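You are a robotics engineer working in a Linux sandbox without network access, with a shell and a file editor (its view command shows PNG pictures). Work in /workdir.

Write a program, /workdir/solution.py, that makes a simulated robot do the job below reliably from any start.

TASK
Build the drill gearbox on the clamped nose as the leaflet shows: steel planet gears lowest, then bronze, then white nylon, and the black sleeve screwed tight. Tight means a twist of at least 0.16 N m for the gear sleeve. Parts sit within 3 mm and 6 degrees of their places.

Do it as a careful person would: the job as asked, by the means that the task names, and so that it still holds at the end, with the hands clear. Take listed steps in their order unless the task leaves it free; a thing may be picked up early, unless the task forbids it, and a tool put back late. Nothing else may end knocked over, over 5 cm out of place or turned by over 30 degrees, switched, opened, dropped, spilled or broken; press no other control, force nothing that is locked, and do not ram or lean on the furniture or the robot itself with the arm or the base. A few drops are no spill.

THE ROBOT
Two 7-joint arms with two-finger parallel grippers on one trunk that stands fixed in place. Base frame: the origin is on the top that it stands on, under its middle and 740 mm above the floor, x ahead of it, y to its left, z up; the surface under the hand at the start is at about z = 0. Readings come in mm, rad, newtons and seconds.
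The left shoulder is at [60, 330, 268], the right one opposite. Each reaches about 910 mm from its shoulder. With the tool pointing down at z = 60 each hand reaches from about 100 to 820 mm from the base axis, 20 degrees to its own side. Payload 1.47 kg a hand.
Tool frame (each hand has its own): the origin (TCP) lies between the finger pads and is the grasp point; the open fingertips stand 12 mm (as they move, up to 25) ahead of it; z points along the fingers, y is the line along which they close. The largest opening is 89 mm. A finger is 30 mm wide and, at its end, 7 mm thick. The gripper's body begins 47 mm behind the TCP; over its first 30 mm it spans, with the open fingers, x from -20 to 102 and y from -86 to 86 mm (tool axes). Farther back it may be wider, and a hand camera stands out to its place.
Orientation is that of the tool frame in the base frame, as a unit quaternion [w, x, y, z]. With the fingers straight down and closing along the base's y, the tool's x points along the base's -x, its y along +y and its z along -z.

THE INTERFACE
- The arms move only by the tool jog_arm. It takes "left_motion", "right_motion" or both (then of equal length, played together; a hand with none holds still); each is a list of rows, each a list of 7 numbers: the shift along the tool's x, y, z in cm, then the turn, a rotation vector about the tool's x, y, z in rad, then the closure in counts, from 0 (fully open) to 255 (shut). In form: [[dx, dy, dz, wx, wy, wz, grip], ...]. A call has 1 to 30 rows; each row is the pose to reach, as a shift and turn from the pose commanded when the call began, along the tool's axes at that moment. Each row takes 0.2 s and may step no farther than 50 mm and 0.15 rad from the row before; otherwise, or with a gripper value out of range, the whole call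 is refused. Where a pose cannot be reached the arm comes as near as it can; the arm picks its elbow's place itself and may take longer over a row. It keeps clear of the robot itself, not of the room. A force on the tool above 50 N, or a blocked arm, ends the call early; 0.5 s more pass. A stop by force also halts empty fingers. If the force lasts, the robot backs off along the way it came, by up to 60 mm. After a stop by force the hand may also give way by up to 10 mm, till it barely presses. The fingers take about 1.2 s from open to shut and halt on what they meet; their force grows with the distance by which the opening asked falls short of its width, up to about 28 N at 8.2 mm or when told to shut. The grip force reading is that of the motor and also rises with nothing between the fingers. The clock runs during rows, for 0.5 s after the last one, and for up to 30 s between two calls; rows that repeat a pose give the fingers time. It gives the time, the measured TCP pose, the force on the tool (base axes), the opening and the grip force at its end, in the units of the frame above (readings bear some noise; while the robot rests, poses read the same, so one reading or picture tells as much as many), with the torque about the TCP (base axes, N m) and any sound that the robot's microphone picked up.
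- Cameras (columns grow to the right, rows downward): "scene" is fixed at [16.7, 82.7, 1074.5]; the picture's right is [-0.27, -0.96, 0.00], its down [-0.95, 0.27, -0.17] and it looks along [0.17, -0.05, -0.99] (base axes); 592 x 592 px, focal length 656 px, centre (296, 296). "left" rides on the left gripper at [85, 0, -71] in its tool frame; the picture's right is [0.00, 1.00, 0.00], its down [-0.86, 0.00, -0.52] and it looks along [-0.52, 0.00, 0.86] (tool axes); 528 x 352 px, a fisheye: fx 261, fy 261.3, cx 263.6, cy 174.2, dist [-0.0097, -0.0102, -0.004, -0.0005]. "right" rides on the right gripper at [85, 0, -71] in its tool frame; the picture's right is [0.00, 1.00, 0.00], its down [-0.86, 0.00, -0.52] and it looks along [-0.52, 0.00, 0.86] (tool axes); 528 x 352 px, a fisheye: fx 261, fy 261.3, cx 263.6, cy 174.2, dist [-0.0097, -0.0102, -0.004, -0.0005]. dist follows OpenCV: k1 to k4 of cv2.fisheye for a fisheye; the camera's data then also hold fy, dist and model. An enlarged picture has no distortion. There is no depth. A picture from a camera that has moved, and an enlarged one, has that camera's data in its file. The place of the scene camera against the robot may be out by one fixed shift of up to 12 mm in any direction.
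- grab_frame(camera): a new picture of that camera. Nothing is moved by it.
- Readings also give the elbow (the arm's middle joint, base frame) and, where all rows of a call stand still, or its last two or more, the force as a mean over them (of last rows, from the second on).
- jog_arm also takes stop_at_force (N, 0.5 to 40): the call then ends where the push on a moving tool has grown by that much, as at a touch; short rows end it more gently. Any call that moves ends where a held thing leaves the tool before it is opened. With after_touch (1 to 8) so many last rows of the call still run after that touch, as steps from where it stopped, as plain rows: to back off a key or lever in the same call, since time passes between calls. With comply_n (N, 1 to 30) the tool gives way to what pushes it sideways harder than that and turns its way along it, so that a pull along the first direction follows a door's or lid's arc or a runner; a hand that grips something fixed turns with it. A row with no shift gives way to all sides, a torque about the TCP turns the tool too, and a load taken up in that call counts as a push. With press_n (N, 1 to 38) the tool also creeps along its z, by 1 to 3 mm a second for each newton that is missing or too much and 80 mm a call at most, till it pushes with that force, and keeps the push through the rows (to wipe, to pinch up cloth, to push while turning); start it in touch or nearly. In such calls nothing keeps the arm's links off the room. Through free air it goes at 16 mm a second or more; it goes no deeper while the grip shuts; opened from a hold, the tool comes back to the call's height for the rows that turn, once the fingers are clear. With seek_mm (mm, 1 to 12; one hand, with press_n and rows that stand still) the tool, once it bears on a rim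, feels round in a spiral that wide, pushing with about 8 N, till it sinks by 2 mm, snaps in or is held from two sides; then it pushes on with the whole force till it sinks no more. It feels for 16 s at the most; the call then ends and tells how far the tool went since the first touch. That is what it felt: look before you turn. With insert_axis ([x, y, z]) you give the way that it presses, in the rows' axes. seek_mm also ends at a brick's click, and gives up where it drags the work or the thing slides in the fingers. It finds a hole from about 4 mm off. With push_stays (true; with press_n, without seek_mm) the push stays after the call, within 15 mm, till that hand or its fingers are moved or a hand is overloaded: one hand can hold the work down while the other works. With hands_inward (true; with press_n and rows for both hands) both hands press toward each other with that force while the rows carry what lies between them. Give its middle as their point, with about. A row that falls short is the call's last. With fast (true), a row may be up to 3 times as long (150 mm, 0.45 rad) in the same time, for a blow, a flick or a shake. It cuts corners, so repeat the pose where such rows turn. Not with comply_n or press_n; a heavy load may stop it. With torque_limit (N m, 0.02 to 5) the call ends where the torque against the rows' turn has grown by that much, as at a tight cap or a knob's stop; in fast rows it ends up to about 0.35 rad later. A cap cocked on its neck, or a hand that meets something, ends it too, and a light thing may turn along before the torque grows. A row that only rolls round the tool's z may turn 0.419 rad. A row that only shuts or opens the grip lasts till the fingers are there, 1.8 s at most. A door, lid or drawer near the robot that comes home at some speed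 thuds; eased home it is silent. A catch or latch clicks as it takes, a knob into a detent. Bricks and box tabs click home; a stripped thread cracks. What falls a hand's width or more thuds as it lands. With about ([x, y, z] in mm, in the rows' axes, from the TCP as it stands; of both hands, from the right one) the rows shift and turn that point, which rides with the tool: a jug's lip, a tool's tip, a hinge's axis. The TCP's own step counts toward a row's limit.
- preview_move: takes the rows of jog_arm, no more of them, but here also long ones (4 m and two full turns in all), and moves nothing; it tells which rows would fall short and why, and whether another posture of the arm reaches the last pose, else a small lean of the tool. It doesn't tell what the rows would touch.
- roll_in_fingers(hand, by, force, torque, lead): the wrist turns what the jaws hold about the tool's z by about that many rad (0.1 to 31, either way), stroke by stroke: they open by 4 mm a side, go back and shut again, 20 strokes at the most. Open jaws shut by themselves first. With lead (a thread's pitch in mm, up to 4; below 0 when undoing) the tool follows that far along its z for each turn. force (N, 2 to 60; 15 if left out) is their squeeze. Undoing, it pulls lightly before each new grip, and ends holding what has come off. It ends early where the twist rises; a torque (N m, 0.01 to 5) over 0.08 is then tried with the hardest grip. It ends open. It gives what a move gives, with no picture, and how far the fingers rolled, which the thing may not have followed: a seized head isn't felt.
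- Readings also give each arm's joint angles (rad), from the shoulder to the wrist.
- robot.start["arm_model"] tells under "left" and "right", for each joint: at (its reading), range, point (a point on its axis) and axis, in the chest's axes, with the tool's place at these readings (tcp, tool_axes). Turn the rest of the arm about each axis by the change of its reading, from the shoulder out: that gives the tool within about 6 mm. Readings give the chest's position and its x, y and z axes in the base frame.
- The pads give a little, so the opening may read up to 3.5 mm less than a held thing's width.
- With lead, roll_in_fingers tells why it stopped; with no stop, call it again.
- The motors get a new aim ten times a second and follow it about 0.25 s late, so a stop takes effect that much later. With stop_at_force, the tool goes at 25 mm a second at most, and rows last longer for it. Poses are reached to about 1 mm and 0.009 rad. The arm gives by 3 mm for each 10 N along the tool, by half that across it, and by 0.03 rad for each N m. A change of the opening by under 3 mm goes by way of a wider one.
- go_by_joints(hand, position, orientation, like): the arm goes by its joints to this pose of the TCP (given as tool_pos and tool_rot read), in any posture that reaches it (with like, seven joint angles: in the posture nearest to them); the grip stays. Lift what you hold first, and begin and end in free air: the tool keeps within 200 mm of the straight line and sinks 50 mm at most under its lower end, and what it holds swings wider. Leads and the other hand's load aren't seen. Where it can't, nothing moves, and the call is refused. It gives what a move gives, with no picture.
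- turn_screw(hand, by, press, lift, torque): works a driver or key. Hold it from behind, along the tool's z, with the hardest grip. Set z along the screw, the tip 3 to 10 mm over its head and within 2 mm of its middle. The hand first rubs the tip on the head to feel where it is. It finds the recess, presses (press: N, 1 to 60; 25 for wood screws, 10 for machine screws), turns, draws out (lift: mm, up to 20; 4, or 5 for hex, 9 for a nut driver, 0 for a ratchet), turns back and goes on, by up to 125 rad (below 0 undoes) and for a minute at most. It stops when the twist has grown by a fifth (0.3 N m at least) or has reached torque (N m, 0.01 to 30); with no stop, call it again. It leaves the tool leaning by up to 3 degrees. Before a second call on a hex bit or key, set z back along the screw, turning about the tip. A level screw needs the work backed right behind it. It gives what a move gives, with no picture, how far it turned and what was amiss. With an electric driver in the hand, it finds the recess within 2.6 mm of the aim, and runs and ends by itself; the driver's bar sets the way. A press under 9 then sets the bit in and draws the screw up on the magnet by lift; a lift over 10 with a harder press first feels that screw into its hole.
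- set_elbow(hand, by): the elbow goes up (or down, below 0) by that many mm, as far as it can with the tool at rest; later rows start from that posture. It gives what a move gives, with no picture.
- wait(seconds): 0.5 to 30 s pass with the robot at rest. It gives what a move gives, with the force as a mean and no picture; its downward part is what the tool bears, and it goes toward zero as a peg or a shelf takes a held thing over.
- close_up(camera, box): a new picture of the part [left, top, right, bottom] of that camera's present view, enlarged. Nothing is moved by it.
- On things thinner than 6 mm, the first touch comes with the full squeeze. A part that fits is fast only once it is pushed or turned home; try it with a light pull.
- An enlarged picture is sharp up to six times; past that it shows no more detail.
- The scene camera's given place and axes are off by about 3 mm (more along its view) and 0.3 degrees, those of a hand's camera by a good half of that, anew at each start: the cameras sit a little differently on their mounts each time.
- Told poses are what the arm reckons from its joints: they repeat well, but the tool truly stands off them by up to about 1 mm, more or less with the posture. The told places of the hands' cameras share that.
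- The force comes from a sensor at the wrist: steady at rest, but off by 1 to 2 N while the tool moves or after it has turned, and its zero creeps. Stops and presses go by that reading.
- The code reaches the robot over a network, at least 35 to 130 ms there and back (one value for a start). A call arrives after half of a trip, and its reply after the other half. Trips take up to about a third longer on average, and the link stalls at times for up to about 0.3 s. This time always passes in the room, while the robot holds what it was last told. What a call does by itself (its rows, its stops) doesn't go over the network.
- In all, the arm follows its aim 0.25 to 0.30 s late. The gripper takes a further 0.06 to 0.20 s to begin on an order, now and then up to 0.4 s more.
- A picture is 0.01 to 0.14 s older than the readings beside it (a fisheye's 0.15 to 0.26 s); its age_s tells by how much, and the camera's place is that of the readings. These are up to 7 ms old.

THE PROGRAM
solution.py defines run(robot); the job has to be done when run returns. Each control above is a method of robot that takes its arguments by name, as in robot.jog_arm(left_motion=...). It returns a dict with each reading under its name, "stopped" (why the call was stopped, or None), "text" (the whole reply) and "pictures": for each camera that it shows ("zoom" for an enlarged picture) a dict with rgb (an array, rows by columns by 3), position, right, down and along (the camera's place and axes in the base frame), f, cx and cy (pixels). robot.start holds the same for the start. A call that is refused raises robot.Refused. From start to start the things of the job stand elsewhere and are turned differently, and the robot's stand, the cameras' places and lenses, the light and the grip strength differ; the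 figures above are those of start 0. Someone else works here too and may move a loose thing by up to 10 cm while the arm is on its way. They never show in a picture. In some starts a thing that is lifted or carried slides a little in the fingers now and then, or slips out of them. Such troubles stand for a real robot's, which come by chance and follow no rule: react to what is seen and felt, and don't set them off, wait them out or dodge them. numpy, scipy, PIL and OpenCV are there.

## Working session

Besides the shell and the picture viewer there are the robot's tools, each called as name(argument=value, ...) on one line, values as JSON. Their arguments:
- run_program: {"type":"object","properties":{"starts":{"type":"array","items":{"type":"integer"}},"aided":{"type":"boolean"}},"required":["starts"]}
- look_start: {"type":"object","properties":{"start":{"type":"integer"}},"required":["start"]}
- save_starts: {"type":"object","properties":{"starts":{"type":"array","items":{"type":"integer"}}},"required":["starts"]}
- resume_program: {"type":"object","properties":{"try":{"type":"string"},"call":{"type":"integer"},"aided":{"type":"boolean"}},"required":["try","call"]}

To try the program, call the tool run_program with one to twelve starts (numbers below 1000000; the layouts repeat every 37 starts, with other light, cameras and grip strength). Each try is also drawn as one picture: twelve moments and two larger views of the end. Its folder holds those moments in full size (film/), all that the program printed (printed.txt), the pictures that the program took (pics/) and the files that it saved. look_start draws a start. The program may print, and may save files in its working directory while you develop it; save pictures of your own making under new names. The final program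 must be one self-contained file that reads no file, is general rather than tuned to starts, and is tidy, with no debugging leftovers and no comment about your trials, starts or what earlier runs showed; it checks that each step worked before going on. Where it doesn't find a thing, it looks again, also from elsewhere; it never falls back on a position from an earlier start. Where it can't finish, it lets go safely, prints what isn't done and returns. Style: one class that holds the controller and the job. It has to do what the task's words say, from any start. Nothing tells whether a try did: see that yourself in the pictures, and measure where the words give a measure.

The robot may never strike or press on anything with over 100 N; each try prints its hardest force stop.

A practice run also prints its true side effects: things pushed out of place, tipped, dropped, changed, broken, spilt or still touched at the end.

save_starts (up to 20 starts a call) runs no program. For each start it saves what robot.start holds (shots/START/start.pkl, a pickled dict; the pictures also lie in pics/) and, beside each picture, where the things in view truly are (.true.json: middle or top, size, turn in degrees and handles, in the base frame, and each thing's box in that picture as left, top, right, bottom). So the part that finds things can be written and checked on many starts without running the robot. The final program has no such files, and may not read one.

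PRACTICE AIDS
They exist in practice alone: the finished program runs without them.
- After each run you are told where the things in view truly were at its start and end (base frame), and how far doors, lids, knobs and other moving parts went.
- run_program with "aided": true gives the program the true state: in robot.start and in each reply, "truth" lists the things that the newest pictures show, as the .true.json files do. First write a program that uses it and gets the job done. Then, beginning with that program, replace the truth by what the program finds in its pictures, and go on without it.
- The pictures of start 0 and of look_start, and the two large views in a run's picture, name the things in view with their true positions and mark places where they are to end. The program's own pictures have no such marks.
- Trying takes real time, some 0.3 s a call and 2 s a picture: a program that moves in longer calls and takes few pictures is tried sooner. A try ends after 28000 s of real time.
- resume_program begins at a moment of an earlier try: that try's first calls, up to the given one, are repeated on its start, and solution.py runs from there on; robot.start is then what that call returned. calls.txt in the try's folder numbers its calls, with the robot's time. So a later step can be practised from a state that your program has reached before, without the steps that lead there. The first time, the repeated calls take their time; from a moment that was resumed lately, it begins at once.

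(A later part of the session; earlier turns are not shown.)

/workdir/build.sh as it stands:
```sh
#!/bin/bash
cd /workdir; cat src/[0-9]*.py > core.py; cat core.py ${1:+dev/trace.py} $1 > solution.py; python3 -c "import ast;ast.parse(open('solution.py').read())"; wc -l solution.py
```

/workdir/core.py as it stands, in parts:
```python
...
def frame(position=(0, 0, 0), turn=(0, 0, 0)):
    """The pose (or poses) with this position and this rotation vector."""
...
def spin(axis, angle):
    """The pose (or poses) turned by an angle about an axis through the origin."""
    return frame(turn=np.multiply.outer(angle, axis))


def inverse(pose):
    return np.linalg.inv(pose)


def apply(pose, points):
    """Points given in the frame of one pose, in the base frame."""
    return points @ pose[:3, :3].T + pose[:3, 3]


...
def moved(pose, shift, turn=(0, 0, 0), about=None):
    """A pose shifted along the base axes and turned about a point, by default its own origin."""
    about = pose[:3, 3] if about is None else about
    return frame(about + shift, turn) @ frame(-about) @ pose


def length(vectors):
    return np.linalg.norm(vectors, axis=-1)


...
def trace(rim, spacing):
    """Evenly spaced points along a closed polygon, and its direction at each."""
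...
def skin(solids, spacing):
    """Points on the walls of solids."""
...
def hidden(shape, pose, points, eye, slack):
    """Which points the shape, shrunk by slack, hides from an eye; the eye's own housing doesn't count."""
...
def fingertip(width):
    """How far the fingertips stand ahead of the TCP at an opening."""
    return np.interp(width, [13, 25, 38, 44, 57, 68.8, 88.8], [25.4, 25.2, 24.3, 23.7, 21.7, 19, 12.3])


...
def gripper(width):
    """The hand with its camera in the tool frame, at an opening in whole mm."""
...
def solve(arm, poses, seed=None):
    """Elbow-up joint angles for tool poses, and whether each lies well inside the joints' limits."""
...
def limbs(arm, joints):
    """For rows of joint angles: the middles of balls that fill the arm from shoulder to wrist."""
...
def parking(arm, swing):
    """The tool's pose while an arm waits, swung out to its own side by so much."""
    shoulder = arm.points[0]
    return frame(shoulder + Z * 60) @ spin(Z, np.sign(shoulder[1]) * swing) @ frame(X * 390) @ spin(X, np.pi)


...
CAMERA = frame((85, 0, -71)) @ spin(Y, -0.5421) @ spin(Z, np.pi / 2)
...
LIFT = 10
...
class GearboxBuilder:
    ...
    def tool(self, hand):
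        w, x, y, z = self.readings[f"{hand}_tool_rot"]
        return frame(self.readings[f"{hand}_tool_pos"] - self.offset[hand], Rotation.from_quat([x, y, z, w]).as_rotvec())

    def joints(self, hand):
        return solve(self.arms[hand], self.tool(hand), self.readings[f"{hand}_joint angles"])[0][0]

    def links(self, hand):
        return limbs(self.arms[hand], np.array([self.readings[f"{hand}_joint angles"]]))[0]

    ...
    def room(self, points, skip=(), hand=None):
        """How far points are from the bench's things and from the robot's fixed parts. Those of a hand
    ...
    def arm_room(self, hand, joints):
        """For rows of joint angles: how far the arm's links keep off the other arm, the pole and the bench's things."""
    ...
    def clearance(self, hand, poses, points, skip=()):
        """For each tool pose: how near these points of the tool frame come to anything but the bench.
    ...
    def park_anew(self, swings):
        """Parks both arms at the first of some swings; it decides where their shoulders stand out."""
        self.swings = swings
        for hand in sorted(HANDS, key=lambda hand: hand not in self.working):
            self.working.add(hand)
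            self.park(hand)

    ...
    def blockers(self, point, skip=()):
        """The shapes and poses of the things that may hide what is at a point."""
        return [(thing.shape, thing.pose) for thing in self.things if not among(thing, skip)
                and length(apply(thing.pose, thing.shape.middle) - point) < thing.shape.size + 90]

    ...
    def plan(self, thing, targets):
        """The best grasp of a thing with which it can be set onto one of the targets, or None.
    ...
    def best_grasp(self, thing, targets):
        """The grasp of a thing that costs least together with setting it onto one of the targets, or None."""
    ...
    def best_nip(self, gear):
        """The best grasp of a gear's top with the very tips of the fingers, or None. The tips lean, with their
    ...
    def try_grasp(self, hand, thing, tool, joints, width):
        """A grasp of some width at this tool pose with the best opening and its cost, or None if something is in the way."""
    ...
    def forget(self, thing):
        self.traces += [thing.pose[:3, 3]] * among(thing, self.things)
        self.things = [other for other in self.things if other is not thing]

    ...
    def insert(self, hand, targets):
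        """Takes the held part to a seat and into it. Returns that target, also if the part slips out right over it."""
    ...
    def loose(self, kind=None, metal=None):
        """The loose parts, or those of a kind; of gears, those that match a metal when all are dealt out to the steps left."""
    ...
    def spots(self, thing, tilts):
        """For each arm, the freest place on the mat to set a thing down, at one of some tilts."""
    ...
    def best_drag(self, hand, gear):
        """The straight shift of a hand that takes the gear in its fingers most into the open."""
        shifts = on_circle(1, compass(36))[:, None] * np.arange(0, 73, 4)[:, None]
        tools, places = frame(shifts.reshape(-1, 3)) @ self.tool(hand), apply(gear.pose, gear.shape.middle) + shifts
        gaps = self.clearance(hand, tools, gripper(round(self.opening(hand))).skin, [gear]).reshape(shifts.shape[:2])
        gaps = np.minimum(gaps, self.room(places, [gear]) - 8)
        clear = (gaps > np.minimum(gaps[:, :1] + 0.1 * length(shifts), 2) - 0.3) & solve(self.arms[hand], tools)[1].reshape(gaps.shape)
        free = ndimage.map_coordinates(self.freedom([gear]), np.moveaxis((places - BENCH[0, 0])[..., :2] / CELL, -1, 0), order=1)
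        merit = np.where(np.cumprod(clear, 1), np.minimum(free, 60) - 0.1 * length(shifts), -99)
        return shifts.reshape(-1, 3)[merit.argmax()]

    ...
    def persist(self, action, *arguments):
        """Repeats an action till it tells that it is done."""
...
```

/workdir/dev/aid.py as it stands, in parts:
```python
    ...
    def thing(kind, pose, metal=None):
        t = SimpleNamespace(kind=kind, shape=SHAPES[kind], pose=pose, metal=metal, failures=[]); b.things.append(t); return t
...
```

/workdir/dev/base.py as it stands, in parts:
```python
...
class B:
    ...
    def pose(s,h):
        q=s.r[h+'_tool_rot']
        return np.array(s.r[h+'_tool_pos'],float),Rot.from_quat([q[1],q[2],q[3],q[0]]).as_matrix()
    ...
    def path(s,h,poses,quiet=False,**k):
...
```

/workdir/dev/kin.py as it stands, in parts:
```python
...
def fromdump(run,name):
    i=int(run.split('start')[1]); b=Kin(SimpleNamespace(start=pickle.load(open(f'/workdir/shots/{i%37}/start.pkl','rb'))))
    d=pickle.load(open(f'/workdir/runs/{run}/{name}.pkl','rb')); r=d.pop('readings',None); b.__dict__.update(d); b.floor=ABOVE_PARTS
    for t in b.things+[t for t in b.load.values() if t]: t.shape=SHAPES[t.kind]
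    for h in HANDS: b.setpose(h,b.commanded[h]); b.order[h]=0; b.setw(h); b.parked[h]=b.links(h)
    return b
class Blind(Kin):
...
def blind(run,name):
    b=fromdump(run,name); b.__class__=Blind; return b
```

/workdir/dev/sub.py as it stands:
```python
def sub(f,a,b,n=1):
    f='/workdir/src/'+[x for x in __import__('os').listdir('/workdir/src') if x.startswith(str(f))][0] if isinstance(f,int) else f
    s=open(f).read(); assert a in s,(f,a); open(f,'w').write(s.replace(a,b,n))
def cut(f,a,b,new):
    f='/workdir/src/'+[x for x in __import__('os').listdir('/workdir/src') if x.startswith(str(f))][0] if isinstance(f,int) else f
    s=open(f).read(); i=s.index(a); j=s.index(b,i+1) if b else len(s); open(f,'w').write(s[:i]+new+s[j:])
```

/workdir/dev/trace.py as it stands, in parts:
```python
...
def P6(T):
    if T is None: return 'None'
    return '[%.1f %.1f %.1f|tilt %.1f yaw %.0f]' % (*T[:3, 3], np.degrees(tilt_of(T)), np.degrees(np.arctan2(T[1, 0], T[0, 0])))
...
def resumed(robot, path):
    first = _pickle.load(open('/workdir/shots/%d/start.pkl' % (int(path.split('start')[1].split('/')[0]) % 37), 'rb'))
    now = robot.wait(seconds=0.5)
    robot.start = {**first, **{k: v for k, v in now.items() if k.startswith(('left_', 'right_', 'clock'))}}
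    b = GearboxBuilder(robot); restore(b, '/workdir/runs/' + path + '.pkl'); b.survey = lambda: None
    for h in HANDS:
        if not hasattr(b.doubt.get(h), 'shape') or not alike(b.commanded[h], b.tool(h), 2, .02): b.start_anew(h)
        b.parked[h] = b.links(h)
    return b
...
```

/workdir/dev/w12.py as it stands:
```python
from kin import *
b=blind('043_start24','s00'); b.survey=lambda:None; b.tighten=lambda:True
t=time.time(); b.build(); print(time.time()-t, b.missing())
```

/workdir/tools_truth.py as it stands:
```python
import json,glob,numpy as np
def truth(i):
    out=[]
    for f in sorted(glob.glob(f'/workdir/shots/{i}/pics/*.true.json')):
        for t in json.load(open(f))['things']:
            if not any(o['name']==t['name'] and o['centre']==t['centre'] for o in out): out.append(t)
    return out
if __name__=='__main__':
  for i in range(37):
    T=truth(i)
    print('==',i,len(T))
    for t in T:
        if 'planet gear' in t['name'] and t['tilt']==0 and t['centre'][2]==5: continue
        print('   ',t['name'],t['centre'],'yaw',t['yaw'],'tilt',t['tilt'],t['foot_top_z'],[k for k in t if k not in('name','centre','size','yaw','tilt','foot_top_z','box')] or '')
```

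```bash
cd /workdir && cat > dev/x9.py <<'E'
from kin import *
b=blind('044_start16','s11')
g=min(b.loose('gear'),key=lambda t:length(t.pose[:2,3]-(113,-45)))
print(P6(g.pose),[(t.kind,P6(t.pose)) for t in b.things if t.base is None and t is not g])
g.pose=frame([113,-45,7.9])@spin(Z,np.radians(77))@spin(Y,np.pi/2)@frame(-4.5*Z); g.failures=[]
for tilts in ((0,.3,.55),(np.pi/2,)):
    t=time.time(); sp=b.spots(g,tilts); gr=b.plan(g,sp); print(tilts,[s.place for s in sp],gr and (gr.hand,gr.cost,P6(gr.tool@spin(X,np.pi))),time.time()-t)
tg=b.try_grasp
def spy(hand,thing,tool,joints,width):
    r=tg(hand,thing,tool,joints,width)
    pts=gripper(round(width+5)).coarse; c=b.room(apply(tool,pts),[thing],hand)
    if hand=='left' and abs(tool[2,1])<.01: print(hand,P6(tool@spin(X,np.pi)),r and round(r.cost,2),c.min().round(1),pts[c.argmin()],apply(tool,pts[c.argmin()]).round(0))
    return r
b.try_grasp=spy
b.best_grasp(g,b.spots(g,(0,.3,.55)))
E
./py x9.py | head -60
```

```text
[58.07 -46.78 0.02|tilt 0.1 yaw 14.3] [('leaflet', '[472.00 40.00 0.00|tilt 35.0 yaw -1.4]'), ('leaflet', '[480.00 -536.00 0.00|tilt 35.0 yaw -1.4]'), ('tray', '[244.00 -392.00 0.00|tilt 0.0 yaw -2.6]'), ('nose', '[218.93 -20.66 0.00|tilt 0.0 yaw 0.0]'), ('clamp', '[219.63 -20.66 0.00|tilt 0.0 yaw 0.0]'), ('block', '[299.55 -171.54 0.01|tilt 0.0 yaw 3.3]'), ('sleeve', '[380.45 262.05 0.20|tilt 0.4 yaw 1.6]'), ('motor', '[116.48 -187.07 0.00|tilt 0.0 yaw 1.9]'), ('washer', '[299.38 -171.14 26.63|tilt 0.6 yaw 2.7]'), ('ring', '[362.93 159.10 0.11|tilt 0.3 yaw 1.0]')]
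(0, 0.3, 0.55) [array([224., 128.,   0.]), array([352., -40.,   0.])] None 0.3394017219543457
(1.5707963267948966,) [array([224., 128.,   0.]), array([352., -40.,   0.])] None 0.29351353645324707
left [113.52 -42.76 29.68|tilt 0.0 yaw -103.0] None -30.8 [ -16.07  -38.8  -250.  ] [155. -36. 280.]
left [114.87 -36.91 29.68|tilt 0.0 yaw -103.0] None -31.5 [ -16.07  -38.8  -250.  ] [156. -30. 280.]
left [112.17 -48.61 29.68|tilt 0.0 yaw -103.0] None -29.6 [ -16.07  -38.8  -250.  ] [154. -42. 280.]
left [115.43 -34.48 29.68|tilt 0.0 yaw -103.0] None -31.6 [ -16.07  -38.8  -250.  ] [157. -28. 280.]
left [111.61 -51.04 29.68|tilt 0.0 yaw -103.0] None -29.0 [ -16.07  -38.8  -250.  ] [153. -44. 280.]
left [116.10 -31.55 29.68|tilt 0.0 yaw -103.0] None -31.7 [ -16.07  -38.8  -250.  ] [158. -25. 280.]
left [110.93 -53.96 29.68|tilt 0.0 yaw -103.0] None -28.3 [ -16.07  -38.8  -250.  ] [152. -47. 280.]
left [113.55 -42.61 30.49|tilt 15.0 yaw -103.0] None -7.2 [ -16.07  -38.8  -250.  ] [140. -99. 276.]
left [113.52 -42.76 29.68|tilt 0.0 yaw 77.0] None -30.8 [  16.07   38.8  -250.  ] [155. -36. 280.]
left [114.10 -40.25 31.14|tilt 15.0 yaw -103.0] None -9.0 [-24.   52.  -63.5] [ 65. -22.  99.]
left [114.87 -36.91 29.68|tilt 0.0 yaw 77.0] None -31.5 [  16.07   38.8  -250.  ] [156. -30. 280.]
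left [112.17 -48.61 29.68|tilt 0.0 yaw 77.0] None -29.6 [  16.07   38.8  -250.  ] [154. -42. 280.]
left [114.75 -37.43 31.92|tilt 15.0 yaw -103.0] None -11.4 [-24.   52.  -63.5] [ 66. -19.  99.]
left [115.43 -34.48 29.68|tilt 0.0 yaw 77.0] None -31.6 [  16.07   38.8  -250.  ] [157. -28. 280.]
left [111.61 -51.04 29.68|tilt 0.0 yaw 77.0] None -29.0 [  16.07   38.8  -250.  ] [153. -44. 280.]
left [116.10 -31.55 29.68|tilt 0.0 yaw 77.0] None -31.7 [  16.07   38.8  -250.  ] [158. -25. 280.]
left [110.93 -53.96 29.68|tilt 0.0 yaw 77.0] None -28.3 [  16.07   38.8  -250.  ] [152. -47. 280.]
left [112.72 -46.20 31.01|tilt 30.0 yaw -103.0] None 1.8 [ 102.5  -15.  -101. ] [  96. -185.   67.]
left [113.31 -43.67 32.51|tilt 30.0 yaw -103.0] None 1.6 [ 102.5  -15.  -101. ] [  97. -183.   69.]
left [111.88 -49.84 31.43|tilt 45.0 yaw -103.0] None 1.6 [  82.17  -15.   -101.  ] [  97. -179.   45.]
```

```bash
cd /workdir && python3 - <<'E'
s=open('/workdir/dev/kin.py').read()
s=s.replace("b.parked[h]=b.links(h)","b.parked[h]=limbs(b.arms[h],solve(b.arms[h],parking(b.arms[h],.95))[0])[0]")
open('/workdir/dev/kin.py','w').write(s)
s=open('/workdir/dev/trace.py').read()
s=s.replace("b.parked[h] = b.links(h)","b.parked[h] = limbs(b.arms[h],solve(b.arms[h],parking(b.arms[h],b.swings[0]))[0])[0]")
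open('/workdir/dev/trace.py','w').write(s)
E
./build.sh dev/full.py; ./py x9.py | head -3 | cut -c1-300;  ./py x7.py | sed 's/np.float64//g' | grep -E '^(left|right|  reach|0)'; ./py x6.py | sed 's/np.float64//g' 
```

```text
2030 solution.py
[58.07 -46.78 0.02|tilt 0.1 yaw 14.3] [('leaflet', '[472.00 40.00 0.00|tilt 35.0 yaw -1.4]'), ('leaflet', '[480.00 -536.00 0.00|tilt 35.0 yaw -1.4]'), ('tray', '[244.00 -392.00 0.00|tilt 0.0 yaw -2.6]'), ('nose', '[218.93 -20.66 0.00|tilt 0.0 yaw 0.0]'), ('clamp', '[219.63 -20.66 0.00|tilt 0.0 yaw 0
(0, 0.3, 0.55) [array([224., 128.,   0.]), array([352., -40.,   0.])] ('left', np.float64(3.7551081307221095), '[111.69 -50.68 31.01|tilt 30.0 yaw -103.0]') 1.1690287590026855
(1.5707963267948966,) [array([224., 128.,   0.]), array([352., -40.,   0.])] ('left', np.float64(3.2593155173960113), '[113.31 -43.67 32.51|tilt 30.0 yaw -103.0]') 0.5687112808227539
044_start20 [('block', '[268.95 -243.91 0.03|tilt 0.0 yaw 4.3]'), ('gear', '[131.77 -282.65 0.04|tilt 0.3 yaw 3.4]')] [(-553.7515038462659), (378.01549499625594)]
left 0 [((-0.4), 45, 16, (-9.0)), ((-0.4), 45, 16, (-8.0)), ((-0.4), 38, 16, (-9.0)), ((-0.4), 38, 16, (-8.0))]
right 0 [((-0.3), 45, 14, (-13.0)), ((-0.3), 38, 14, (-13.0)), ((-0.3), 45, 14, (-12.0)), ((-0.4), 45, 15, (-11.0))]
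044_start14 [('block', '[290.02 -379.76 0.02|tilt 0.0 yaw 7.0]'), ('motor', '[102.34 -198.28 0.02|tilt 0.2 yaw -3.1]'), ('gear', '[78.96 -255.01 0.05|tilt 0.4 yaw 7.7]')] [(-635.0547098689846), (291.51705899830876)]
left 7 [((1.6), 75, 16, (-9.0)), ((1.6), 75, 15, (-11.0)), ((1.6), 75, 17, (-7.0)), ((1.6), 75, 14, (-13.0))]
  reach 7 arm_room 18.724227076356883 q4 min 2.062379090282124
right 7 [((1.6), 75, 16, (-9.0)), ((1.6), 75, 15, (-11.0)), ((1.6), 75, 17, (-7.0)), ((1.6), 75, 14, (-13.0))]
  reach 0 arm_room 156.2551578653806 q4 min 3.29845948109547
== 044_start20 s07 [131.77 -282.65 0.04|tilt 0.3 yaw 3.4]
 swing 0.95 grasp None 0.6s nip None 9.1s
 swing 1.6 grasp None 0.6s nip None 9.2s
 swing 0.4 grasp None 0.5s nip None 8.5s
== 044_start14 s00 [78.96 -255.01 0.05|tilt 0.4 yaw 7.7]
 swing 0.95 grasp None 0.5s nip None 8.4s
 swing 1.6 grasp None 0.5s nip None 8.4s
 swing 0.4 grasp None 0.5s nip None 8.2s
== 044_start16 s00 [58.07 -46.78 0.02|tilt 0.1 yaw 14.3]
 swing 0.95 grasp None 0.7s nip ('left', (1.76), '[63.21 -53.50 28.68|tilt 17.2 yaw -52.5]', 23.0) 6.5s
   drag [ 46. -55.   0.] 0.2s 1.9s level 28.682427648891732
   then ('left', (0.39))
== 044_start16 s11 [111.99 -49.38 7.90|tilt 90.0 yaw 77.0]
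 swing 0.95 grasp ('left', (3.76)) 1.3s nip ('right', (0.61), '[120.79 -46.80 25.40|tilt 0.0 yaw -13.0]', 18.0) 2.0s
   drag [0. 0. 0.] 0.6s 2.1s level 25.40000000000001
   then ('left', (3.76))
== 044_start28 s00 [36.85 64.99 0.02|tilt 0.2 yaw 9.7]
 swing 0.95 grasp None 0.7s nip ('right', (0.88), '[36.84 74.51 26.24|tilt 3.4 yaw 90.0]', 23.0) 8.0s
   drag [22. 38.  0.] 0.7s 1.9s level 26.23711713588028
   then ('right', (0.59))
== 044_start10 s00 [89.84 242.75 0.06|tilt 0.5 yaw 8.5]
 swing 0.95 grasp ('left', (3.32)) 1.4s nip ('right', (1.12), '[92.59 237.90 28.68|tilt 17.2 yaw -60.0]', 23.0) 16.3s
   drag [-46. -39.   0.] 0.9s 1.6s level 28.682427648891732
   then ('right', (1.15))
```

```bash
cd /workdir && cat > dev/x9.py <<'E'
from kin import *
def spy(self, hand, thing, tool, joints, width):
    shape=thing.shape
    back = 30 + fingertip(width) - apply(inverse(tool) @ thing.pose, shape.skin)[:, 2].min()
    way = tool @ frame(np.outer([0, 0.15, 0.3, 0.5, 0.75, 1], -Z * back))
    closed = gripper(round(width)); opened=gripper(round(width+5)); carried = apply(inverse(tool) @ thing.pose, shape.skin)
    lifted = frame(Z * LIFT) @ way[:4]
    eye = apply(way[-1], CAMERA[:3, 3])
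    unseen = np.any([hidden(*other, apply(thing.pose, shape.skin[::5]), eye, 0) for other in self.blockers(tool[:3, 3], [thing])] or [[0]], 0)
    r=GearboxBuilder.try_grasp(self,hand,thing,tool,joints,width)
    print(hand,P6(tool@spin(X,np.pi)),r and round(r.cost,2),'coarse',self.clearance(hand, tool, opened.coarse, [thing]),'sq',self.clearance(hand, tool, closed.skin, [thing]),'way',self.clearance(hand, way, opened.skin, [thing]),
      'carried',self.clearance(None, lifted, carried, [thing]),'lift',self.clearance(hand, lifted, closed.coarse, [thing]),unseen.mean(),solve(self.arms[hand], way[-1], joints)[1][0],self.arm_room(hand, joints[None]))
    return r
Blind.try_grasp=spy
b=blind('044_start14','s00')
g=min(b.loose('gear'),key=lambda t:length(t.pose[:2,3]-(78,-255)))
b.best_nip(g)
b.forget(b.loose('motor')[0]); print()
b.best_nip(g)
E
./py x9.py | head -30
```

```text
left [82.73 -240.79 28.54|tilt 16.0 yaw 75.0] None coarse [-2.73] sq [-2.76] way [-2.76  0.38  1.38  0.91  1.1   0.47] carried [4.57 5.97 7.37 9.24] lift [1.06 2.49 3.92 5.2 ] 1.0 True [15.08]
left [82.60 -241.29 28.68|tilt 17.2 yaw 75.0] None coarse [-3.31] sq [-3.35] way [-3.35 -0.2   1.67  0.46  0.81  0.21] carried [4.57 6.07 7.56 9.56] lift [1.62 3.15 4.05 5.27] 1.0 True [18.]
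left [82.85 -240.37 28.68|tilt 17.2 yaw 75.0] None coarse [-3.32] sq [-3.35] way [-3.35 -0.24  1.33  0.09 -0.08 -0.65] carried [4.57 6.06 7.54 9.52] lift [2.57 3.03 3.61 4.36] 1.0 True [18.72]
left [82.98 -239.86 28.54|tilt 16.0 yaw 75.0] None coarse [-2.73] sq [-2.76] way [-2.76  0.38  1.75  0.51  0.2  -0.41] carried [4.57 5.96 7.35 9.2 ] lift [2.02 3.11 3.82 4.28] 1.0 True [15.8]
left [83.12 -239.36 28.39|tilt 14.9 yaw 75.0] None coarse [-2.17] sq [-2.2] way [-2.2   0.73  1.7   0.92  0.48 -0.17] carried [4.57 5.87 7.16 8.89] lift [0.81 2.14 3.46 4.2 ] 1.0 True [12.93]
left [83.37 -238.42 28.39|tilt 14.9 yaw 75.0] None coarse [-2.17] sq [-2.2] way [-2.2  -0.23  0.98  0.79 -0.44 -1.07] carried [4.57 5.86 7.14 8.86] lift [1.78 2.23 3.41 3.27] 1.0 True [13.64]

left [82.73 -240.79 28.54|tilt 16.0 yaw 75.0] 0.97 coarse [1.06] sq [1.06] way [1.06 2.49 3.92 5.83 8.21 8.35] carried [4.57 5.97 7.37 9.24] lift [1.06 2.49 3.92 5.83] 0.0 True [15.07]
left [82.60 -241.29 28.68|tilt 17.2 yaw 75.0] 0.69 coarse [1.57] sq [1.62] way [ 1.57  3.1   4.64  6.68  9.23 11.  ] carried [4.57 6.07 7.56 9.56] lift [1.62 3.15 4.68 6.72] 0.0 True [17.98]
```

```bash
cd /workdir && cat >> dev/x9.py <<'E'
print()
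b=blind('044_start20','s07')
g=min(b.loose('gear'),key=lambda t:length(t.pose[:2,3]-(130,-281)))
blk=[t for t in b.things if t.kind=='block'][0]; blk.pose=moved(blk.pose,25*X)
print([(t.kind,P6(t.pose)) for t in b.things if t.base is None])
for k in range(3):
    print(b.swings[0],b.best_nip(g) is not None)
    b.park_anew(b.swings[1:]+b.swings[:1])
E
./py x9.py | tail -n +10 | cut -c1-900 | head -30; python3 - <<'E'
import sys; sys.path.insert(0,'/workdir')
from tools_truth import *
for i in (27,20,14,10,19,22,23,26,30,6,29):
    print(i,[(t['name'][:12],t['centre'],t['tilt']) for t in truth(i) if min(np.hypot(t['centre'][0]-78,abs(t['centre'][1])-330),np.hypot(t['centre'][0]-30,abs(t['centre'][1])-330)-3.5)<105 or np.hypot(*t['centre'][:2])<110])
E
```

```text
[('leaflet', '[452.00 4.00 0.00|tilt 35.0 yaw -1.4]'), ('tray', '[244.00 -496.00 0.00|tilt 0.0 yaw -2.6]'), ('nose', '[220.80 -120.57 0.00|tilt 0.0 yaw 0.0]'), ('clamp', '[220.80 -120.18 0.00|tilt 0.0 yaw 0.0]'), ('block', '[293.95 -243.91 0.03|tilt 0.0 yaw 4.3]'), ('sleeve', '[134.59 127.50 0.03|tilt 0.1 yaw -1.2]'), ('ring', '[258.79 -15.45 0.23|tilt 0.5 yaw -0.1]'), ('carrier', '[350.68 -363.75 0.89|tilt 8.9 yaw 45.6]'), ('gear', '[162.11 -60.59 0.09|tilt 0.8 yaw -1.6]'), ('gear', '[355.52 43.19 0.05|tilt 0.4 yaw 14.4]'), ('gear', '[131.77 -282.65 0.04|tilt 0.3 yaw 3.4]'), ('gear', '[329.74 -81.39 0.05|tilt 0.4 yaw -1.1]'), ('motor', '[407.72 -257.19 25.65|tilt 95.8 yaw 169.3]'), ('washer', '[268.89 -244.07 26.76|tilt 0.9 yaw -0.7]')]
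left [143.76 -273.42 28.68|tilt 17.2 yaw 37.5] None coarse [-4.11] sq [-8.99] way [-8.99 -9.05 -9.06 -9.09 -8.89 -8.95] carried [0.86 2.38 3.89 5.91] lift [-6.1  -6.87 -7.07 -6.42] 0.0 True [-5.85]
left [142.45 -271.93 28.68|tilt 17.2 yaw 45.0] None coarse [-4.46] sq [-9.38] way [-9.38 -9.43 -9.45 -9.47 -9.25 -9.35] carried [0.86 2.37 3.88 5.89] lift [-6.41 -7.2  -7.41 -6.79] 0.0 True [-6.2]
left [142.82 -271.56 28.54|tilt 16.0 yaw 45.0] None coarse [-8.34] sq [-13.42] way [-13.42 -13.22 -13.46 -13.29 -13.15 -13.4 ] carried [0.86 2.28 3.69 5.57] lift [ -9.53 -10.57 -11.   -10.57] 0.0 True [-9.51]
0.95 False
left [143.76 -273.42 28.68|tilt 17.2 yaw 37.5] 0.74 coarse [1.31] sq [1.16] way [ 1.31  2.82  4.33  6.35  8.87 11.39] carried [0.86 2.38 3.89 5.91] lift [1.16 2.67 4.19 6.21] 0.0 True [21.43]
left [142.45 -271.93 28.68|tilt 17.2 yaw 45.0] 0.69 coarse [1.39] sq [1.22] way [ 1.39  2.9   4.41  6.42  8.93 11.44] carried [0.86 2.37 3.88 5.89] lift [1.22 2.73 4.24 6.25] 0.0 True [25.3]
left [142.82 -271.56 28.54|tilt 16.0 yaw 45.0] None coarse [1.08] sq [0.61] way [ 0.61  2.02  3.44  5.33  7.69 10.04] carried [0.86 2.28 3.69 5.57] lift [1.08 2.48 3.89 5.76] 0.0 True [22.15]
1.6 True
left [143.76 -273.42 28.68|tilt 17.2 yaw 37.5] 0.74 coarse [1.31] sq [1.16] way [ 1.31  2.82  4.33  6.35  8.87 11.25] carried [0.86 2.38 3.89 5.91] lift [1.16 2.67 4.19 6.21] 0.0 True [6.58]
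left [142.45 -271.93 28.68|tilt 17.2 yaw 45.0] 0.69 coarse [1.39] sq [1.22] way [1.39 2.9  4.41 6.42 8.54 6.66] carried [0.86 2.37 3.88 5.89] lift [1.22 2.73 4.24 6.25] 0.0 True [6.47]
left [142.82 -271.56 28.54|tilt 16.0 yaw 45.0] None coarse [1.08] sq [0.61] way [0.61 2.02 3.44 4.96 5.13 4.15] carried [0.86 2.28 3.69 5.57] lift [1.08 2.48 3.05 3.54] 0.0 True [4.44]
0.4 True
27 [('bronze plane', [146.0, 292.0, 5.0], 0), ('ring gear', [108.0, 14.0, 22.0], 0)]
20 [('bronze plane', [94.0, -15.0, 5.0], 0), ('bronze plane', [130.0, -281.0, 5.0], 0)]
14 [('bronze plane', [78.0, -255.0, 5.0], 0), ('planet carri', [104.0, -423.0, 11.0], 0)]
10 [('steel planet', [89.0, 243.0, 5.0], 0)]
19 [('nylon planet', [105.0, 242.0, 5.0], 0)]
22 [('output spind', [176.0, -304.0, 27.0], 0), ('steel planet', [90.0, 13.0, 5.0], 0), ('steel planet', [70.0, -34.0, 5.0], 0)]
23 [('output spind', [126.0, -248.0, 27.0], 0), ('bronze plane', [77.0, -35.0, 5.0], 0)]
26 [('steel planet', [79.0, 16.0, 5.0], 0)]
30 [('steel planet', [124.0, -253.0, 5.0], 0), ('bronze plane', [3.0, -108.0, 5.0], 0)]
6 [('nylon planet', [86.0, -49.0, 5.0], 0), ('ring gear', [87.0, 230.0, 22.0], 0)]
29 [('planet carri', [101.0, -240.0, 11.0], 0)]
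```

```bash
cd /workdir && cat > dev/ed.py <<'E'
from sub import *
sub(9,'np.minimum(free, 60) - 0.1 * length(shifts)','np.minimum(free, 85) - 0.1 * length(shifts)')
E
./py ed.py; cat > dev/p1.py <<'E'
def run(robot):
    b = resumed(robot, '044_start16/s11')
    b.persist(b.fit, *b.steps[0])
E
./build.sh dev/p1.py; ./py w12.py | tail -3; grep -n "DUMP\|STEP" runs/044_start14/log.txt | head -40
```

```text
2033 solution.py
insert sleeve release 2.0 height 2.00 [-0.00 -0.00 71.59|tilt 180.0 yaw -138.0]
The gearbox is built and its sleeve is tight.
61.03973412513733 []
95:DUMP s00 101
96:STEP ('spindle', None) 
123:DUMP s01 123
124:STEP ('gear', 'steel') [[0.29, 0.2], [-0.54, -0.97], [-0.67, -1.25], [0.25, 0.78], [-0.52, -0.55], [0.25, 1.09], [-0.48, 0.54], [-0.48, 0.51], [-0.41, 0.32]]
149:DUMP s02 142
150:STEP ('gear', 'steel') 
175:DUMP s03 161
176:STEP ('gear', 'steel') 
201:DUMP s04 180
202:STEP ('carrier', None) 
246:DUMP s05 210
247:STEP ('gear', 'bronze') 
275:DUMP s06 232
276:STEP ('gear', 'bronze') 
325:DUMP s07 267
326:STEP ('gear', 'bronze') 
496:DUMP s08 392
497:STEP ('carrier', None) 
534:DUMP s09 416
535:STEP ('gear', 'nylon') 
563:DUMP s10 438
564:STEP ('gear', 'nylon') 
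589:DUMP s11 457
590:STEP ('gear', 'nylon') 
615:DUMP s12 476
616:STEP ('ring', None) 
641:DUMP s13 495
642:STEP ('washer', None) 
701:DUMP s14 533
702:STEP ('motor', None) 
728:DUMP s15 554
729:STEP ('sleeve', None) 
756:DUMP s16 574
757:STEP () 
```

resume_program(try="044_start16", call=438)

```text
start 16: the program crashed; ended at 740 s after 1 calls; force stops 0; side effects: none; picture: runs/051_start16/film.png
truly, at the start (base frame, mm): output spindle middle [378.0, -107.0, 13.0], turned 159.0 degrees; steel planet gear middle [124.0, 164.0, 5.0], turned -79.0 degrees; steel planet gear middle [157.0, 144.0, 5.0], turned -147.0 degrees; steel planet gear middle [258.0, 80.0, 5.0], turned -170.0 degrees; planet carrier middle [330.0, -27.0, 11.0], turned 75.0 degrees; bronze planet gear middle [40.0, -93.0, 5.0], turned 89.0 degrees; bronze planet gear middle [139.0, 29.0, 5.0], turned 49.0 degrees; bronze planet gear middle [421.0, 50.0, 5.0], turned 164.0 degrees; planet carrier middle [261.0, -92.0, 11.0], turned -177.0 degrees; nylon planet gear middle [146.0, -54.0, 5.0], turned -61.0 degrees; nylon planet gear middle [58.0, -46.0, 5.0], turned -13.0 degrees; nylon planet gear middle [205.0, 208.0, 5.0], turned 28.0 degrees; ring gear middle [363.0, 159.0, 22.0], turned 68.0 degrees; thrust washer middle [300.0, -170.0, 27.0], turned 93.0 degrees; drill motor middle [117.0, -186.0, 38.0], turned 97.0 degrees; gear sleeve middle [381.0, 261.0, 29.0], turned -83.0 degrees
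truly, at the end (base frame, mm): output spindle middle [220.0, -20.0, 49.0], turned 4.0 degrees; steel planet gear middle [213.0, -9.0, 71.0], turned -62.0 degrees; steel planet gear middle [214.0, -32.0, 71.0], turned -65.0 degrees; steel planet gear middle [233.0, -19.0, 71.0], turned 2.0 degrees; planet carrier middle [221.0, -21.0, 91.0], turned 61.0 degrees; bronze planet gear middle [209.0, -25.0, 84.0], turned -96.0 degrees; bronze planet gear middle [224.0, -9.0, 84.0], turned 161.0 degrees; planet carrier middle [221.0, -21.0, 78.0], turned -164.0 degrees; nylon planet gear middle [208.0, -21.0, 97.0], turned -40.0 degrees; nylon planet gear middle [58.0, -46.0, 5.0], turned -13.0 degrees; nylon planet gear middle [228.0, -32.0, 97.0], turned 27.0 degrees; ring gear middle [363.0, 159.0, 22.0], turned 68.0 degrees; thrust washer middle [300.0, -170.0, 27.0], turned 93.0 degrees; drill motor middle [117.0, -186.0, 38.0], turned 97.0 degrees; gear sleeve middle [381.0, 261.0, 29.0], turned -83.0 degrees; wooden parts board middle [302.0, -210.0, 28.0], turned -87.0 degrees
Traceback (most recent call last):
  File "solution.py", line 2033, in run
    b.persist(b.fit, *b.steps[0])
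    ~~~~~~~~~^^^^^^^^^^^^^^^^^^^^
  File "solution.py", line 1998, in _persisting
    dump(self, 's%02d' % (16 - len(self.steps))); t = _time.time(); LOG('STEP', a, [np.average(np.array(g.shades)[:, :2], 0, np.array(g.shades)[:, 2]).round(2).tolist() if g.shades else None for g in self.loose('gear')] if len(self.steps) == 15 else '')
    ~~~~^^^^^^^^^^^^^^^^^^^^^^^^^^^^^^^^^^^^^^^^
  File "solution.py", line 1995, in dump
    _pickle.dump({k: v for k, v in b.__dict__.items() if k not in ('robot', 'readings', 'arms', 'truth')} | {'readings': {k: v for k, v in b.readings.items() if k.startswith(('left_', 'right_', 'clock'))}}, open(name + '.pkl', 'wb')); LOG('DUMP', name, _N[0])
    ~~~~~~~~~~~~^^^^^^^^^^^^^^^^^^^^^^^^^^^^^^^^^^^^^^^^^^^^^^^^^^^^^^^^^^^^^^^^^^^^^^^^^^^^^^^^^^^^^^^^^^^^^^^^^^^^^^^^^^^^^^^^^^^^^^^^^^^^^^^^^^^^^^^^^^^^^^^^^^^^^^^^^^^^^^^^^^^^^^^^^^^^^^^^^^^^^^^^^^^^^^^^^^^^^^^^^^^^^^^^^^^^^^^^^
AttributeError: Can't get local object 'resumed.<locals>.<lambda>'
```

```bash
cd /workdir && sed -i "s/if k not in ('robot', 'readings', 'arms', 'truth')/if k not in ('robot', 'readings', 'arms', 'truth', 'survey')/" dev/trace.py && ./build.sh dev/p1.py
```

```text
2033 solution.py
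```

resume_program(try="044_start16", call=438)

```text
start 16: the program ran to its end; ended at 888 s after 86 calls; force stops 0; side effects: none; picture: runs/052_start16/film.png
truly, at the start (base frame, mm): output spindle middle [378.0, -107.0, 13.0], turned 159.0 degrees; steel planet gear middle [124.0, 164.0, 5.0], turned -79.0 degrees; steel planet gear middle [157.0, 144.0, 5.0], turned -147.0 degrees; steel planet gear middle [258.0, 80.0, 5.0], turned -170.0 degrees; planet carrier middle [330.0, -27.0, 11.0], turned 75.0 degrees; bronze planet gear middle [40.0, -93.0, 5.0], turned 89.0 degrees; bronze planet gear middle [139.0, 29.0, 5.0], turned 49.0 degrees; bronze planet gear middle [421.0, 50.0, 5.0], turned 164.0 degrees; planet carrier middle [261.0, -92.0, 11.0], turned -177.0 degrees; nylon planet gear middle [146.0, -54.0, 5.0], turned -61.0 degrees; nylon planet gear middle [58.0, -46.0, 5.0], turned -13.0 degrees; nylon planet gear middle [205.0, 208.0, 5.0], turned 28.0 degrees; ring gear middle [363.0, 159.0, 22.0], turned 68.0 degrees; thrust washer middle [300.0, -170.0, 27.0], turned 93.0 degrees; drill motor middle [117.0, -186.0, 38.0], turned 97.0 degrees; gear sleeve middle [381.0, 261.0, 29.0], turned -83.0 degrees
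truly, at the end (base frame, mm): output spindle middle [220.0, -20.0, 49.0], turned 4.0 degrees; steel planet gear middle [213.0, -9.0, 71.0], turned -62.0 degrees; steel planet gear middle [214.0, -32.0, 71.0], turned -65.0 degrees; planet carrier middle [221.0, -22.0, 91.0], turned 64.0 degrees; bronze planet gear middle [231.0, -31.0, 84.0], turned 94.0 degrees; bronze planet gear middle [208.0, -25.0, 84.0], turned -95.0 degrees; planet carrier middle [221.0, -21.0, 78.0], turned -164.0 degrees; nylon planet gear middle [208.0, -23.0, 97.0], turned -37.0 degrees; nylon planet gear middle [227.0, -10.0, 97.0], turned -94.0 degrees; nylon planet gear middle [228.0, -33.0, 97.0], turned 31.0 degrees; ring gear middle [363.0, 159.0, 22.0], turned 68.0 degrees; thrust washer middle [300.0, -170.0, 27.0], turned 93.0 degrees; drill motor middle [117.0, -186.0, 38.0], turned 97.0 degrees; gear sleeve middle [381.0, 261.0, 29.0], turned -83.0 degrees; thumb nut middle [200.0, -596.0, 139.0], turned -90.0 degrees; end bracket middle [200.0, -560.0, 129.0], turned -90.0 degrees
Trying again: the gear can't be made out in the fingers.
Trying again: the gear can't be made out in the fingers.
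```

```bash
cd /workdir; cut -c1-170 runs/052_start16/log.txt | grep -v "prev " | head -120
```

```text
WALL 11:57:15
DUMP s11 0
STEP ('gear', 'nylon') 
plan gear [58.1 -46.8 0.0|tilt 0.1 yaw 14] 0.6s None
plan gear [58.1 -46.8 0.0|tilt 0.1 yaw 14] 0.6s None
plan gear [58.1 -46.8 0.0|tilt 0.1 yaw 14] 0.6s None
nip [58.1 -46.8 0.0|tilt 0.1 yaw 14] 6.7s ('left', 'cost 1.84', '[63.2 -53.5 28.7|tilt 17.2 yaw -53]', 23.0)
  #2 jog_ r n30 7.9s [287.1 -646.7 327.9|tilt 0.3 yaw -54] F [-0.4, 0.3, -0.5] Tz 0.03 w 20.0 0.0 q3 -0.42 q6 1.39 
  #4 jog_ l n30 5.9s [69.1 -62.0 75.0|tilt 17.2 yaw -52] F [-0.2, -0.2, -0.1] Tz 0.0 w 22.8 0.1 q3 0.95 q6 0.94 
  #5 jog_ l n3 1.5s [69.5 -62.3 75.1|tilt 17.1 yaw -52] F [0.0, -0.5, 0.0] Tz -0.01 w 22.8 0.0 q3 0.95 q6 0.94 
  #8 jog_ l n7 1.9s [69.9 -62.5 63.7|tilt 17.2 yaw -52] F [0.3, -0.6, -0.1] Tz -0.01 w 22.8 0.1 q3 0.92 q6 0.92 
refit gear [58.1 -46.8 0.0|tilt 0.1 yaw 14] -> [57.2 -46.3 0.0|tilt 0.1 yaw 14] 0.95
nip [57.2 -46.3 0.0|tilt 0.1 yaw 14] 6.1s ('left', 'cost 1.84', '[62.7 -53.4 28.5|tilt 16.0 yaw -53]', 23.0)
  #10 jog_ l n2 8.1s [64.1 -55.8 40.4|tilt 16.4 yaw -52] F [0.0, -0.4, -0.1] Tz -0.01 w 22.8 0.1 q3 0.89 q6 0.83 
  #11 jog_ l n4 1.6s [62.8 -53.0 28.9|tilt 16.4 yaw -52] F [0.3, 0.4, 1.0] Tz 0.02 w 22.8 0.0 q3 0.87 q6 0.79 ['stopped in row 4 : TOUCH']
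  #12 jog_ l n1 1.9s [62.8 -53.1 28.9|tilt 16.4 yaw -52] F [-0.1, 0.0, 0.2] Tz 0.0 w 13.6 1.8 q3 0.87 q6 0.79 
  #13 jog_ l n13 9.0s [112.2 -94.4 28.6|tilt 16.4 yaw -52] F [-0.3, -0.1, 0.0] Tz -0.02 w 13.6 2.5 q3 0.77 q6 0.89 
  #14 jog_ l n1 1.1s [112.2 -94.4 28.5|tilt 16.4 yaw -52] F [-0.2, -0.1, -0.1] Tz -0.01 w 23.6 0.0 q3 0.77 q6 0.89 
  #15 jog_ l n6 1.8s [118.4 -101.8 62.6|tilt 16.4 yaw -52] F [-0.1, 0.0, -0.1] Tz -0.01 w 23.2 0.1 q3 0.81 q6 0.98 
refit gear [106.6 -87.6 0.0|tilt 0.1 yaw 14] -> [106.6 -87.1 0.0|tilt 0.1 yaw 14] 0.96
plan gear [106.6 -87.1 0.0|tilt 0.1 yaw 14] 1.4s ('left', 'cost 0.38', '[102.4 -82.9 28.6|tilt 0.1 yaw -45]', 23.0)
  #18 jog_ l n8 2.5s [102.6 -82.5 108.3|tilt 0.5 yaw -45] F [-0.2, 0.3, -0.1] Tz 0.0 w 23.2 0.1 q3 0.90 q6 0.73 
  #21 jog_ l n5 1.7s [102.4 -83.3 64.1|tilt 0.5 yaw -45] F [-0.1, 0.1, 0.2] Tz 0.0 w 23.6 0.1 q3 0.84 q6 0.61 
refit gear [106.6 -87.1 0.0|tilt 0.1 yaw 14] -> [106.5 -87.6 0.0|tilt 0.1 yaw 14] 0.96
plan gear [106.5 -87.6 0.0|tilt 0.1 yaw 14] 1.3s ('left', 'cost 0.40', '[101.3 -84.6 28.6|tilt 0.1 yaw -30]', 23.0)
  #24 jog_ l n7 2.1s [100.8 -84.2 64.5|tilt 0.1 yaw -30] F [0.0, 0.5, 0.1] Tz 0.0 w 23.2 0.0 q3 0.81 q6 0.61 
  #25 jog_ l n2 1.1s [101.4 -84.9 40.7|tilt 0.2 yaw -30] F [0.0, 0.2, 0.0] Tz 0.0 w 23.2 0.1 q3 0.75 q6 0.55 
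  #26 jog_ l n4 1.5s [101.5 -85.1 28.3|tilt 0.1 yaw -30] F [-0.2, 0.2, 0.0] Tz 0.0 w 23.2 0.2 q3 0.71 q6 0.52 
  #27 jog_ l n1 2.0s [101.5 -85.1 28.4|tilt 0.1 yaw -30] F [0.1, 0.1, 0.4] Tz 0.0 w 14.0 26.9 q3 0.71 q6 0.52 
  #28 jog_ l n5 2.5s [102.0 -84.9 74.6|tilt 0.1 yaw -30] F [-0.5, 0.2, 0.2] Tz 0.0 w 14.0 26.8 q3 0.83 q6 0.63 
  #30 jog_ l n20 6.6s [229.5 -4.7 142.7|tilt 0.1 yaw -119] F [-0.2, -0.2, 0.1] Tz -0.02 w 14.0 26.1 q3 0.49 q6 0.83 
SETBACK the gear can't be made out in the fingers
  #33 jog_ l n10 3.7s [354.8 -34.6 57.5|tilt 0.1 yaw -119] F [-0.6, 0.0, 0.2] Tz -0.01 w 14.0 27.2 q3 0.35 q6 0.64 
  #34 jog_ l n12 3.8s [355.3 -35.8 28.1|tilt 0.1 yaw -119] F [-0.1, -0.1, 0.4] Tz 0.0 w 14.0 27.4 q3 0.32 q6 0.56 ['stopped in row 12 : TOUCH']
  #35 jog_ l n1 1.5s [355.3 -35.8 28.1|tilt 0.1 yaw -119] F [0.1, 0.0, 0.0] Tz 0.0 w 16.0 0.0 q3 0.32 q6 0.56 
  #36 jog_ l n1 1.1s [355.3 -35.8 28.1|tilt 0.1 yaw -119] F [0.1, -0.1, 0.0] Tz 0.0 w 20.0 0.3 q3 0.32 q6 0.56 
  #37 jog_ l n6 1.7s [355.7 -36.2 55.5|tilt 0.1 yaw -119] F [0.1, -0.5, -0.3] Tz 0.01 w 20.0 0.0 q3 0.35 q6 0.63 
plan gear [352.7 -40.7 -0.3|tilt 0.1 yaw -75] 0.7s ('left', 'cost 0.25', '[354.2 -34.9 28.3|tilt 0.1 yaw -105]', 23.0)
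  #39 jog_ l n6 1.8s [354.5 -35.9 108.1|tilt 0.2 yaw -105] F [0.5, -0.4, 0.1] Tz 0.0 w 22.8 0.1 q3 0.35 q6 0.77 
  #42 jog_ l n5 1.6s [354.6 -34.8 64.3|tilt 0.2 yaw -105] F [0.3, -0.2, -0.1] Tz 0.01 w 22.8 0.0 q3 0.33 q6 0.65 
refit gear [352.7 -40.7 -0.3|tilt 0.1 yaw -75] -> [352.9 -40.7 0.0|tilt 0.1 yaw -75] 0.96
plan gear [352.9 -40.7 0.0|tilt 0.1 yaw -75] 0.7s ('left', 'cost 0.25', '[354.4 -34.9 28.6|tilt 0.1 yaw -105]', 23.0)
  #44 jog_ l n2 1.6s [354.4 -34.9 40.3|tilt 0.3 yaw -105] F [0.4, -0.4, -0.2] Tz 0.0 w 22.8 0.0 q3 0.32 q6 0.59 
  #45 jog_ l n4 1.7s [354.5 -35.1 28.6|tilt 0.2 yaw -105] F [-0.4, -0.1, 0.0] Tz 0.0 w 22.8 0.0 q3 0.30 q6 0.56 
  #46 jog_ l n1 1.8s [354.5 -35.1 28.7|tilt 0.2 yaw -105] F [-0.4, 0.0, 0.1] Tz -0.01 w 13.6 26.4 q3 0.30 q6 0.56 
  #47 jog_ l n5 2.5s [354.3 -35.2 74.3|tilt 0.2 yaw -105] F [0.0, 0.1, -0.2] Tz 0.0 w 13.6 26.9 q3 0.34 q6 0.68 
  #49 jog_ l n8 3.7s [229.6 -6.0 143.1|tilt 0.2 yaw -120] F [0.1, -0.3, 0.1] Tz -0.01 w 13.6 26.8 q3 0.46 q6 0.83 
held gear [5.4 -0.4 28.6|tilt 179.6 yaw -49] 0.45
sight carrier [220.5 -21.8 80.0|tilt 0.1 yaw 61] 0.75
  #51 jog_ l n3 2.3s [229.8 -6.2 131.9|tilt 0.4 yaw -120] F [-0.1, 0.0, 0.1] Tz 0.0 w 13.6 27.4 q3 0.46 q6 0.80 
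  #52 jog_ l n7 7.7s [230.0 -6.6 128.7|tilt 0.3 yaw -120] F [-0.7, 3.5, 10.3] Tz -0.01 w 13.6 27.0 q3 0.47 q6 0.78 
insert gear release 2.5 height 7.32 [5.4 -0.4 28.6|tilt 179.6 yaw -49]
  #53 jog_ l n5 5.2s [229.8 -5.6 142.7|tilt 0.4 yaw -120] F [0.2, -0.2, -0.3] Tz -0.01 w 13.6 26.9 q3 0.46 q6 0.84 
held gear [5.7 0.3 28.6|tilt 179.8 yaw -69] 0.51
sight carrier [219.9 -21.9 80.0|tilt 0.0 yaw 63] 0.78
  #55 jog_ l n3 1.6s [229.1 -5.7 132.4|tilt 0.5 yaw -120] F [-0.4, 0.0, -0.6] Tz 0.0 w 13.6 26.8 q3 0.46 q6 0.80 
  #56 jog_ l n7 6.7s [229.6 -6.3 128.4|tilt 0.3 yaw -120] F [-0.8, 2.5, 10.0] Tz -0.02 w 13.6 26.9 q3 0.47 q6 0.78 
insert gear release 2.5 height 6.97 [5.7 0.3 28.6|tilt 179.8 yaw -69]
  #57 jog_ l n5 4.4s [228.5 -5.6 142.8|tilt 0.4 yaw -120] F [0.8, 0.0, 0.1] Tz 0.0 w 13.6 27.2 q3 0.46 q6 0.84 
SETBACK the gear can't be made out in the fingers
  #60 jog_ l n10 3.6s [226.7 133.1 58.0|tilt 0.3 yaw -114] F [0.3, 0.0, 0.1] Tz 0.01 w 13.6 27.4 q3 0.30 q6 0.55 
  #61 jog_ l n12 3.7s [227.0 132.3 28.8|tilt 0.3 yaw -114] F [0.2, -0.5, 0.0] Tz 0.0 w 13.6 27.3 q3 0.32 q6 0.39 ['stopped in row 12 : TOUCH']
  #62 jog_ l n1 1.2s [227.0 132.3 28.7|tilt 0.3 yaw -114] F [0.0, -0.4, -0.3] Tz 0.0 w 16.8 0.1 q3 0.32 q6 0.39 
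  #63 jog_ l n1 0.9s [227.0 132.3 28.7|tilt 0.3 yaw -114] F [0.1, -0.5, -0.2] Tz 0.0 w 20.8 0.1 q3 0.32 q6 0.39 
  #64 jog_ l n6 1.5s [226.8 131.8 55.9|tilt 0.5 yaw -114] F [0.0, 0.2, -0.1] Tz -0.01 w 20.8 0.1 q3 0.30 q6 0.54 
plan gear [224.3 127.4 0.2|tilt 0.2 yaw -45] 1.4s ('left', 'cost 0.29', '[227.4 132.6 28.8|tilt 0.2 yaw -120]', 23.0)
  #66 jog_ l n5 1.3s [228.1 132.3 108.7|tilt 0.3 yaw -120] F [-0.6, -0.7, -0.2] Tz -0.01 w 23.6 0.1 q3 0.24 q6 0.80 
  #69 jog_ l n5 1.6s [227.5 132.4 64.5|tilt 0.3 yaw -120] F [-0.1, 0.0, -0.2] Tz -0.01 w 23.6 0.1 q3 0.26 q6 0.58 
refit gear [224.3 127.4 0.2|tilt 0.2 yaw -45] -> [224.7 127.1 0.1|tilt 0.1 yaw -45] 0.96
plan gear [224.7 127.1 0.1|tilt 0.1 yaw -45] 1.4s ('left', 'cost 0.29', '[228.9 131.3 28.6|tilt 0.1 yaw -135]', 23.0)
  #72 jog_ l n6 2.0s [228.8 131.3 64.1|tilt 0.3 yaw -135] F [-0.4, -0.4, -0.3] Tz -0.01 w 23.6 0.1 q3 0.21 q6 0.57 
  #73 jog_ l n2 1.3s [229.1 131.1 40.6|tilt 0.0 yaw -135] F [-0.4, -0.3, 0.2] Tz 0.0 w 23.6 0.0 q3 0.22 q6 0.44 
  #74 jog_ l n4 1.7s [229.3 131.1 29.2|tilt 0.1 yaw -135] F [-0.2, -0.1, -0.1] Tz 0.0 w 23.6 0.1 q3 0.23 q6 0.38 
  #75 jog_ l n1 2.0s [229.3 131.1 29.3|tilt 0.1 yaw -135] F [-0.2, -0.3, 0.3] Tz 0.0 w 14.0 26.7 q3 0.23 q6 0.38 
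  #76 jog_ l n5 2.2s [229.0 130.6 75.1|tilt 0.1 yaw -135] F [0.1, 0.2, -0.4] Tz -0.01 w 14.0 26.8 q3 0.20 q6 0.62 
  #78 jog_ l n9 2.6s [228.6 -5.0 143.7|tilt 0.2 yaw -120] F [0.1, 0.1, -0.5] Tz 0.0 w 14.0 26.7 q3 0.40 q6 0.83 
held gear [6.3 -0.2 28.7|tilt 179.8 yaw -110] 0.47
sight carrier [220.3 -22.8 80.0|tilt 0.0 yaw 63] 0.79
  #80 jog_ l n3 2.6s [229.7 -5.3 132.5|tilt 0.3 yaw -120] F [-0.2, 0.4, 0.3] Tz 0.0 w 14.0 27.5 q3 0.40 q6 0.80 
  #81 jog_ l n7 8.8s [229.2 -5.6 123.9|tilt 0.4 yaw -120] F [0.2, 0.2, -0.1] Tz 0.0 w 14.0 26.7 q3 0.41 q6 0.77 
insert gear release 2.5 height 2.43 [6.3 -0.2 28.7|tilt 179.8 yaw -110]
  #82 jog_ l n1 3.7s [229.3 -5.6 123.9|tilt 0.4 yaw -120] F [0.2, 0.0, -0.1] Tz 0.0 w 16.0 0.0 q3 0.41 q6 0.77 
  #83 jog_ l n1 0.7s [229.3 -5.6 123.8|tilt 0.4 yaw -120] F [0.1, 0.1, 0.1] Tz -0.01 w 20.0 0.0 q3 0.41 q6 0.77 
  #84 jog_ l n6 1.7s [229.3 -5.7 151.3|tilt 0.4 yaw -120] F [0.2, 0.2, -0.2] Tz 0.0 w 20.0 0.1 q3 0.39 q6 0.86 
sight carrier [220.3 -23.1 79.9|tilt 0.0 yaw 64] 0.81
VERIFY gear [226.1 -11.1 92.8|tilt 0.3 yaw 13] seat [226.0 -11.2 92.8|tilt 0.0 yaw 0] off 0.15 0.94
took 237 total 238 clock 887 {'preview_move': 28, 'jog_arm': 158, 'close_up': 14}
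```

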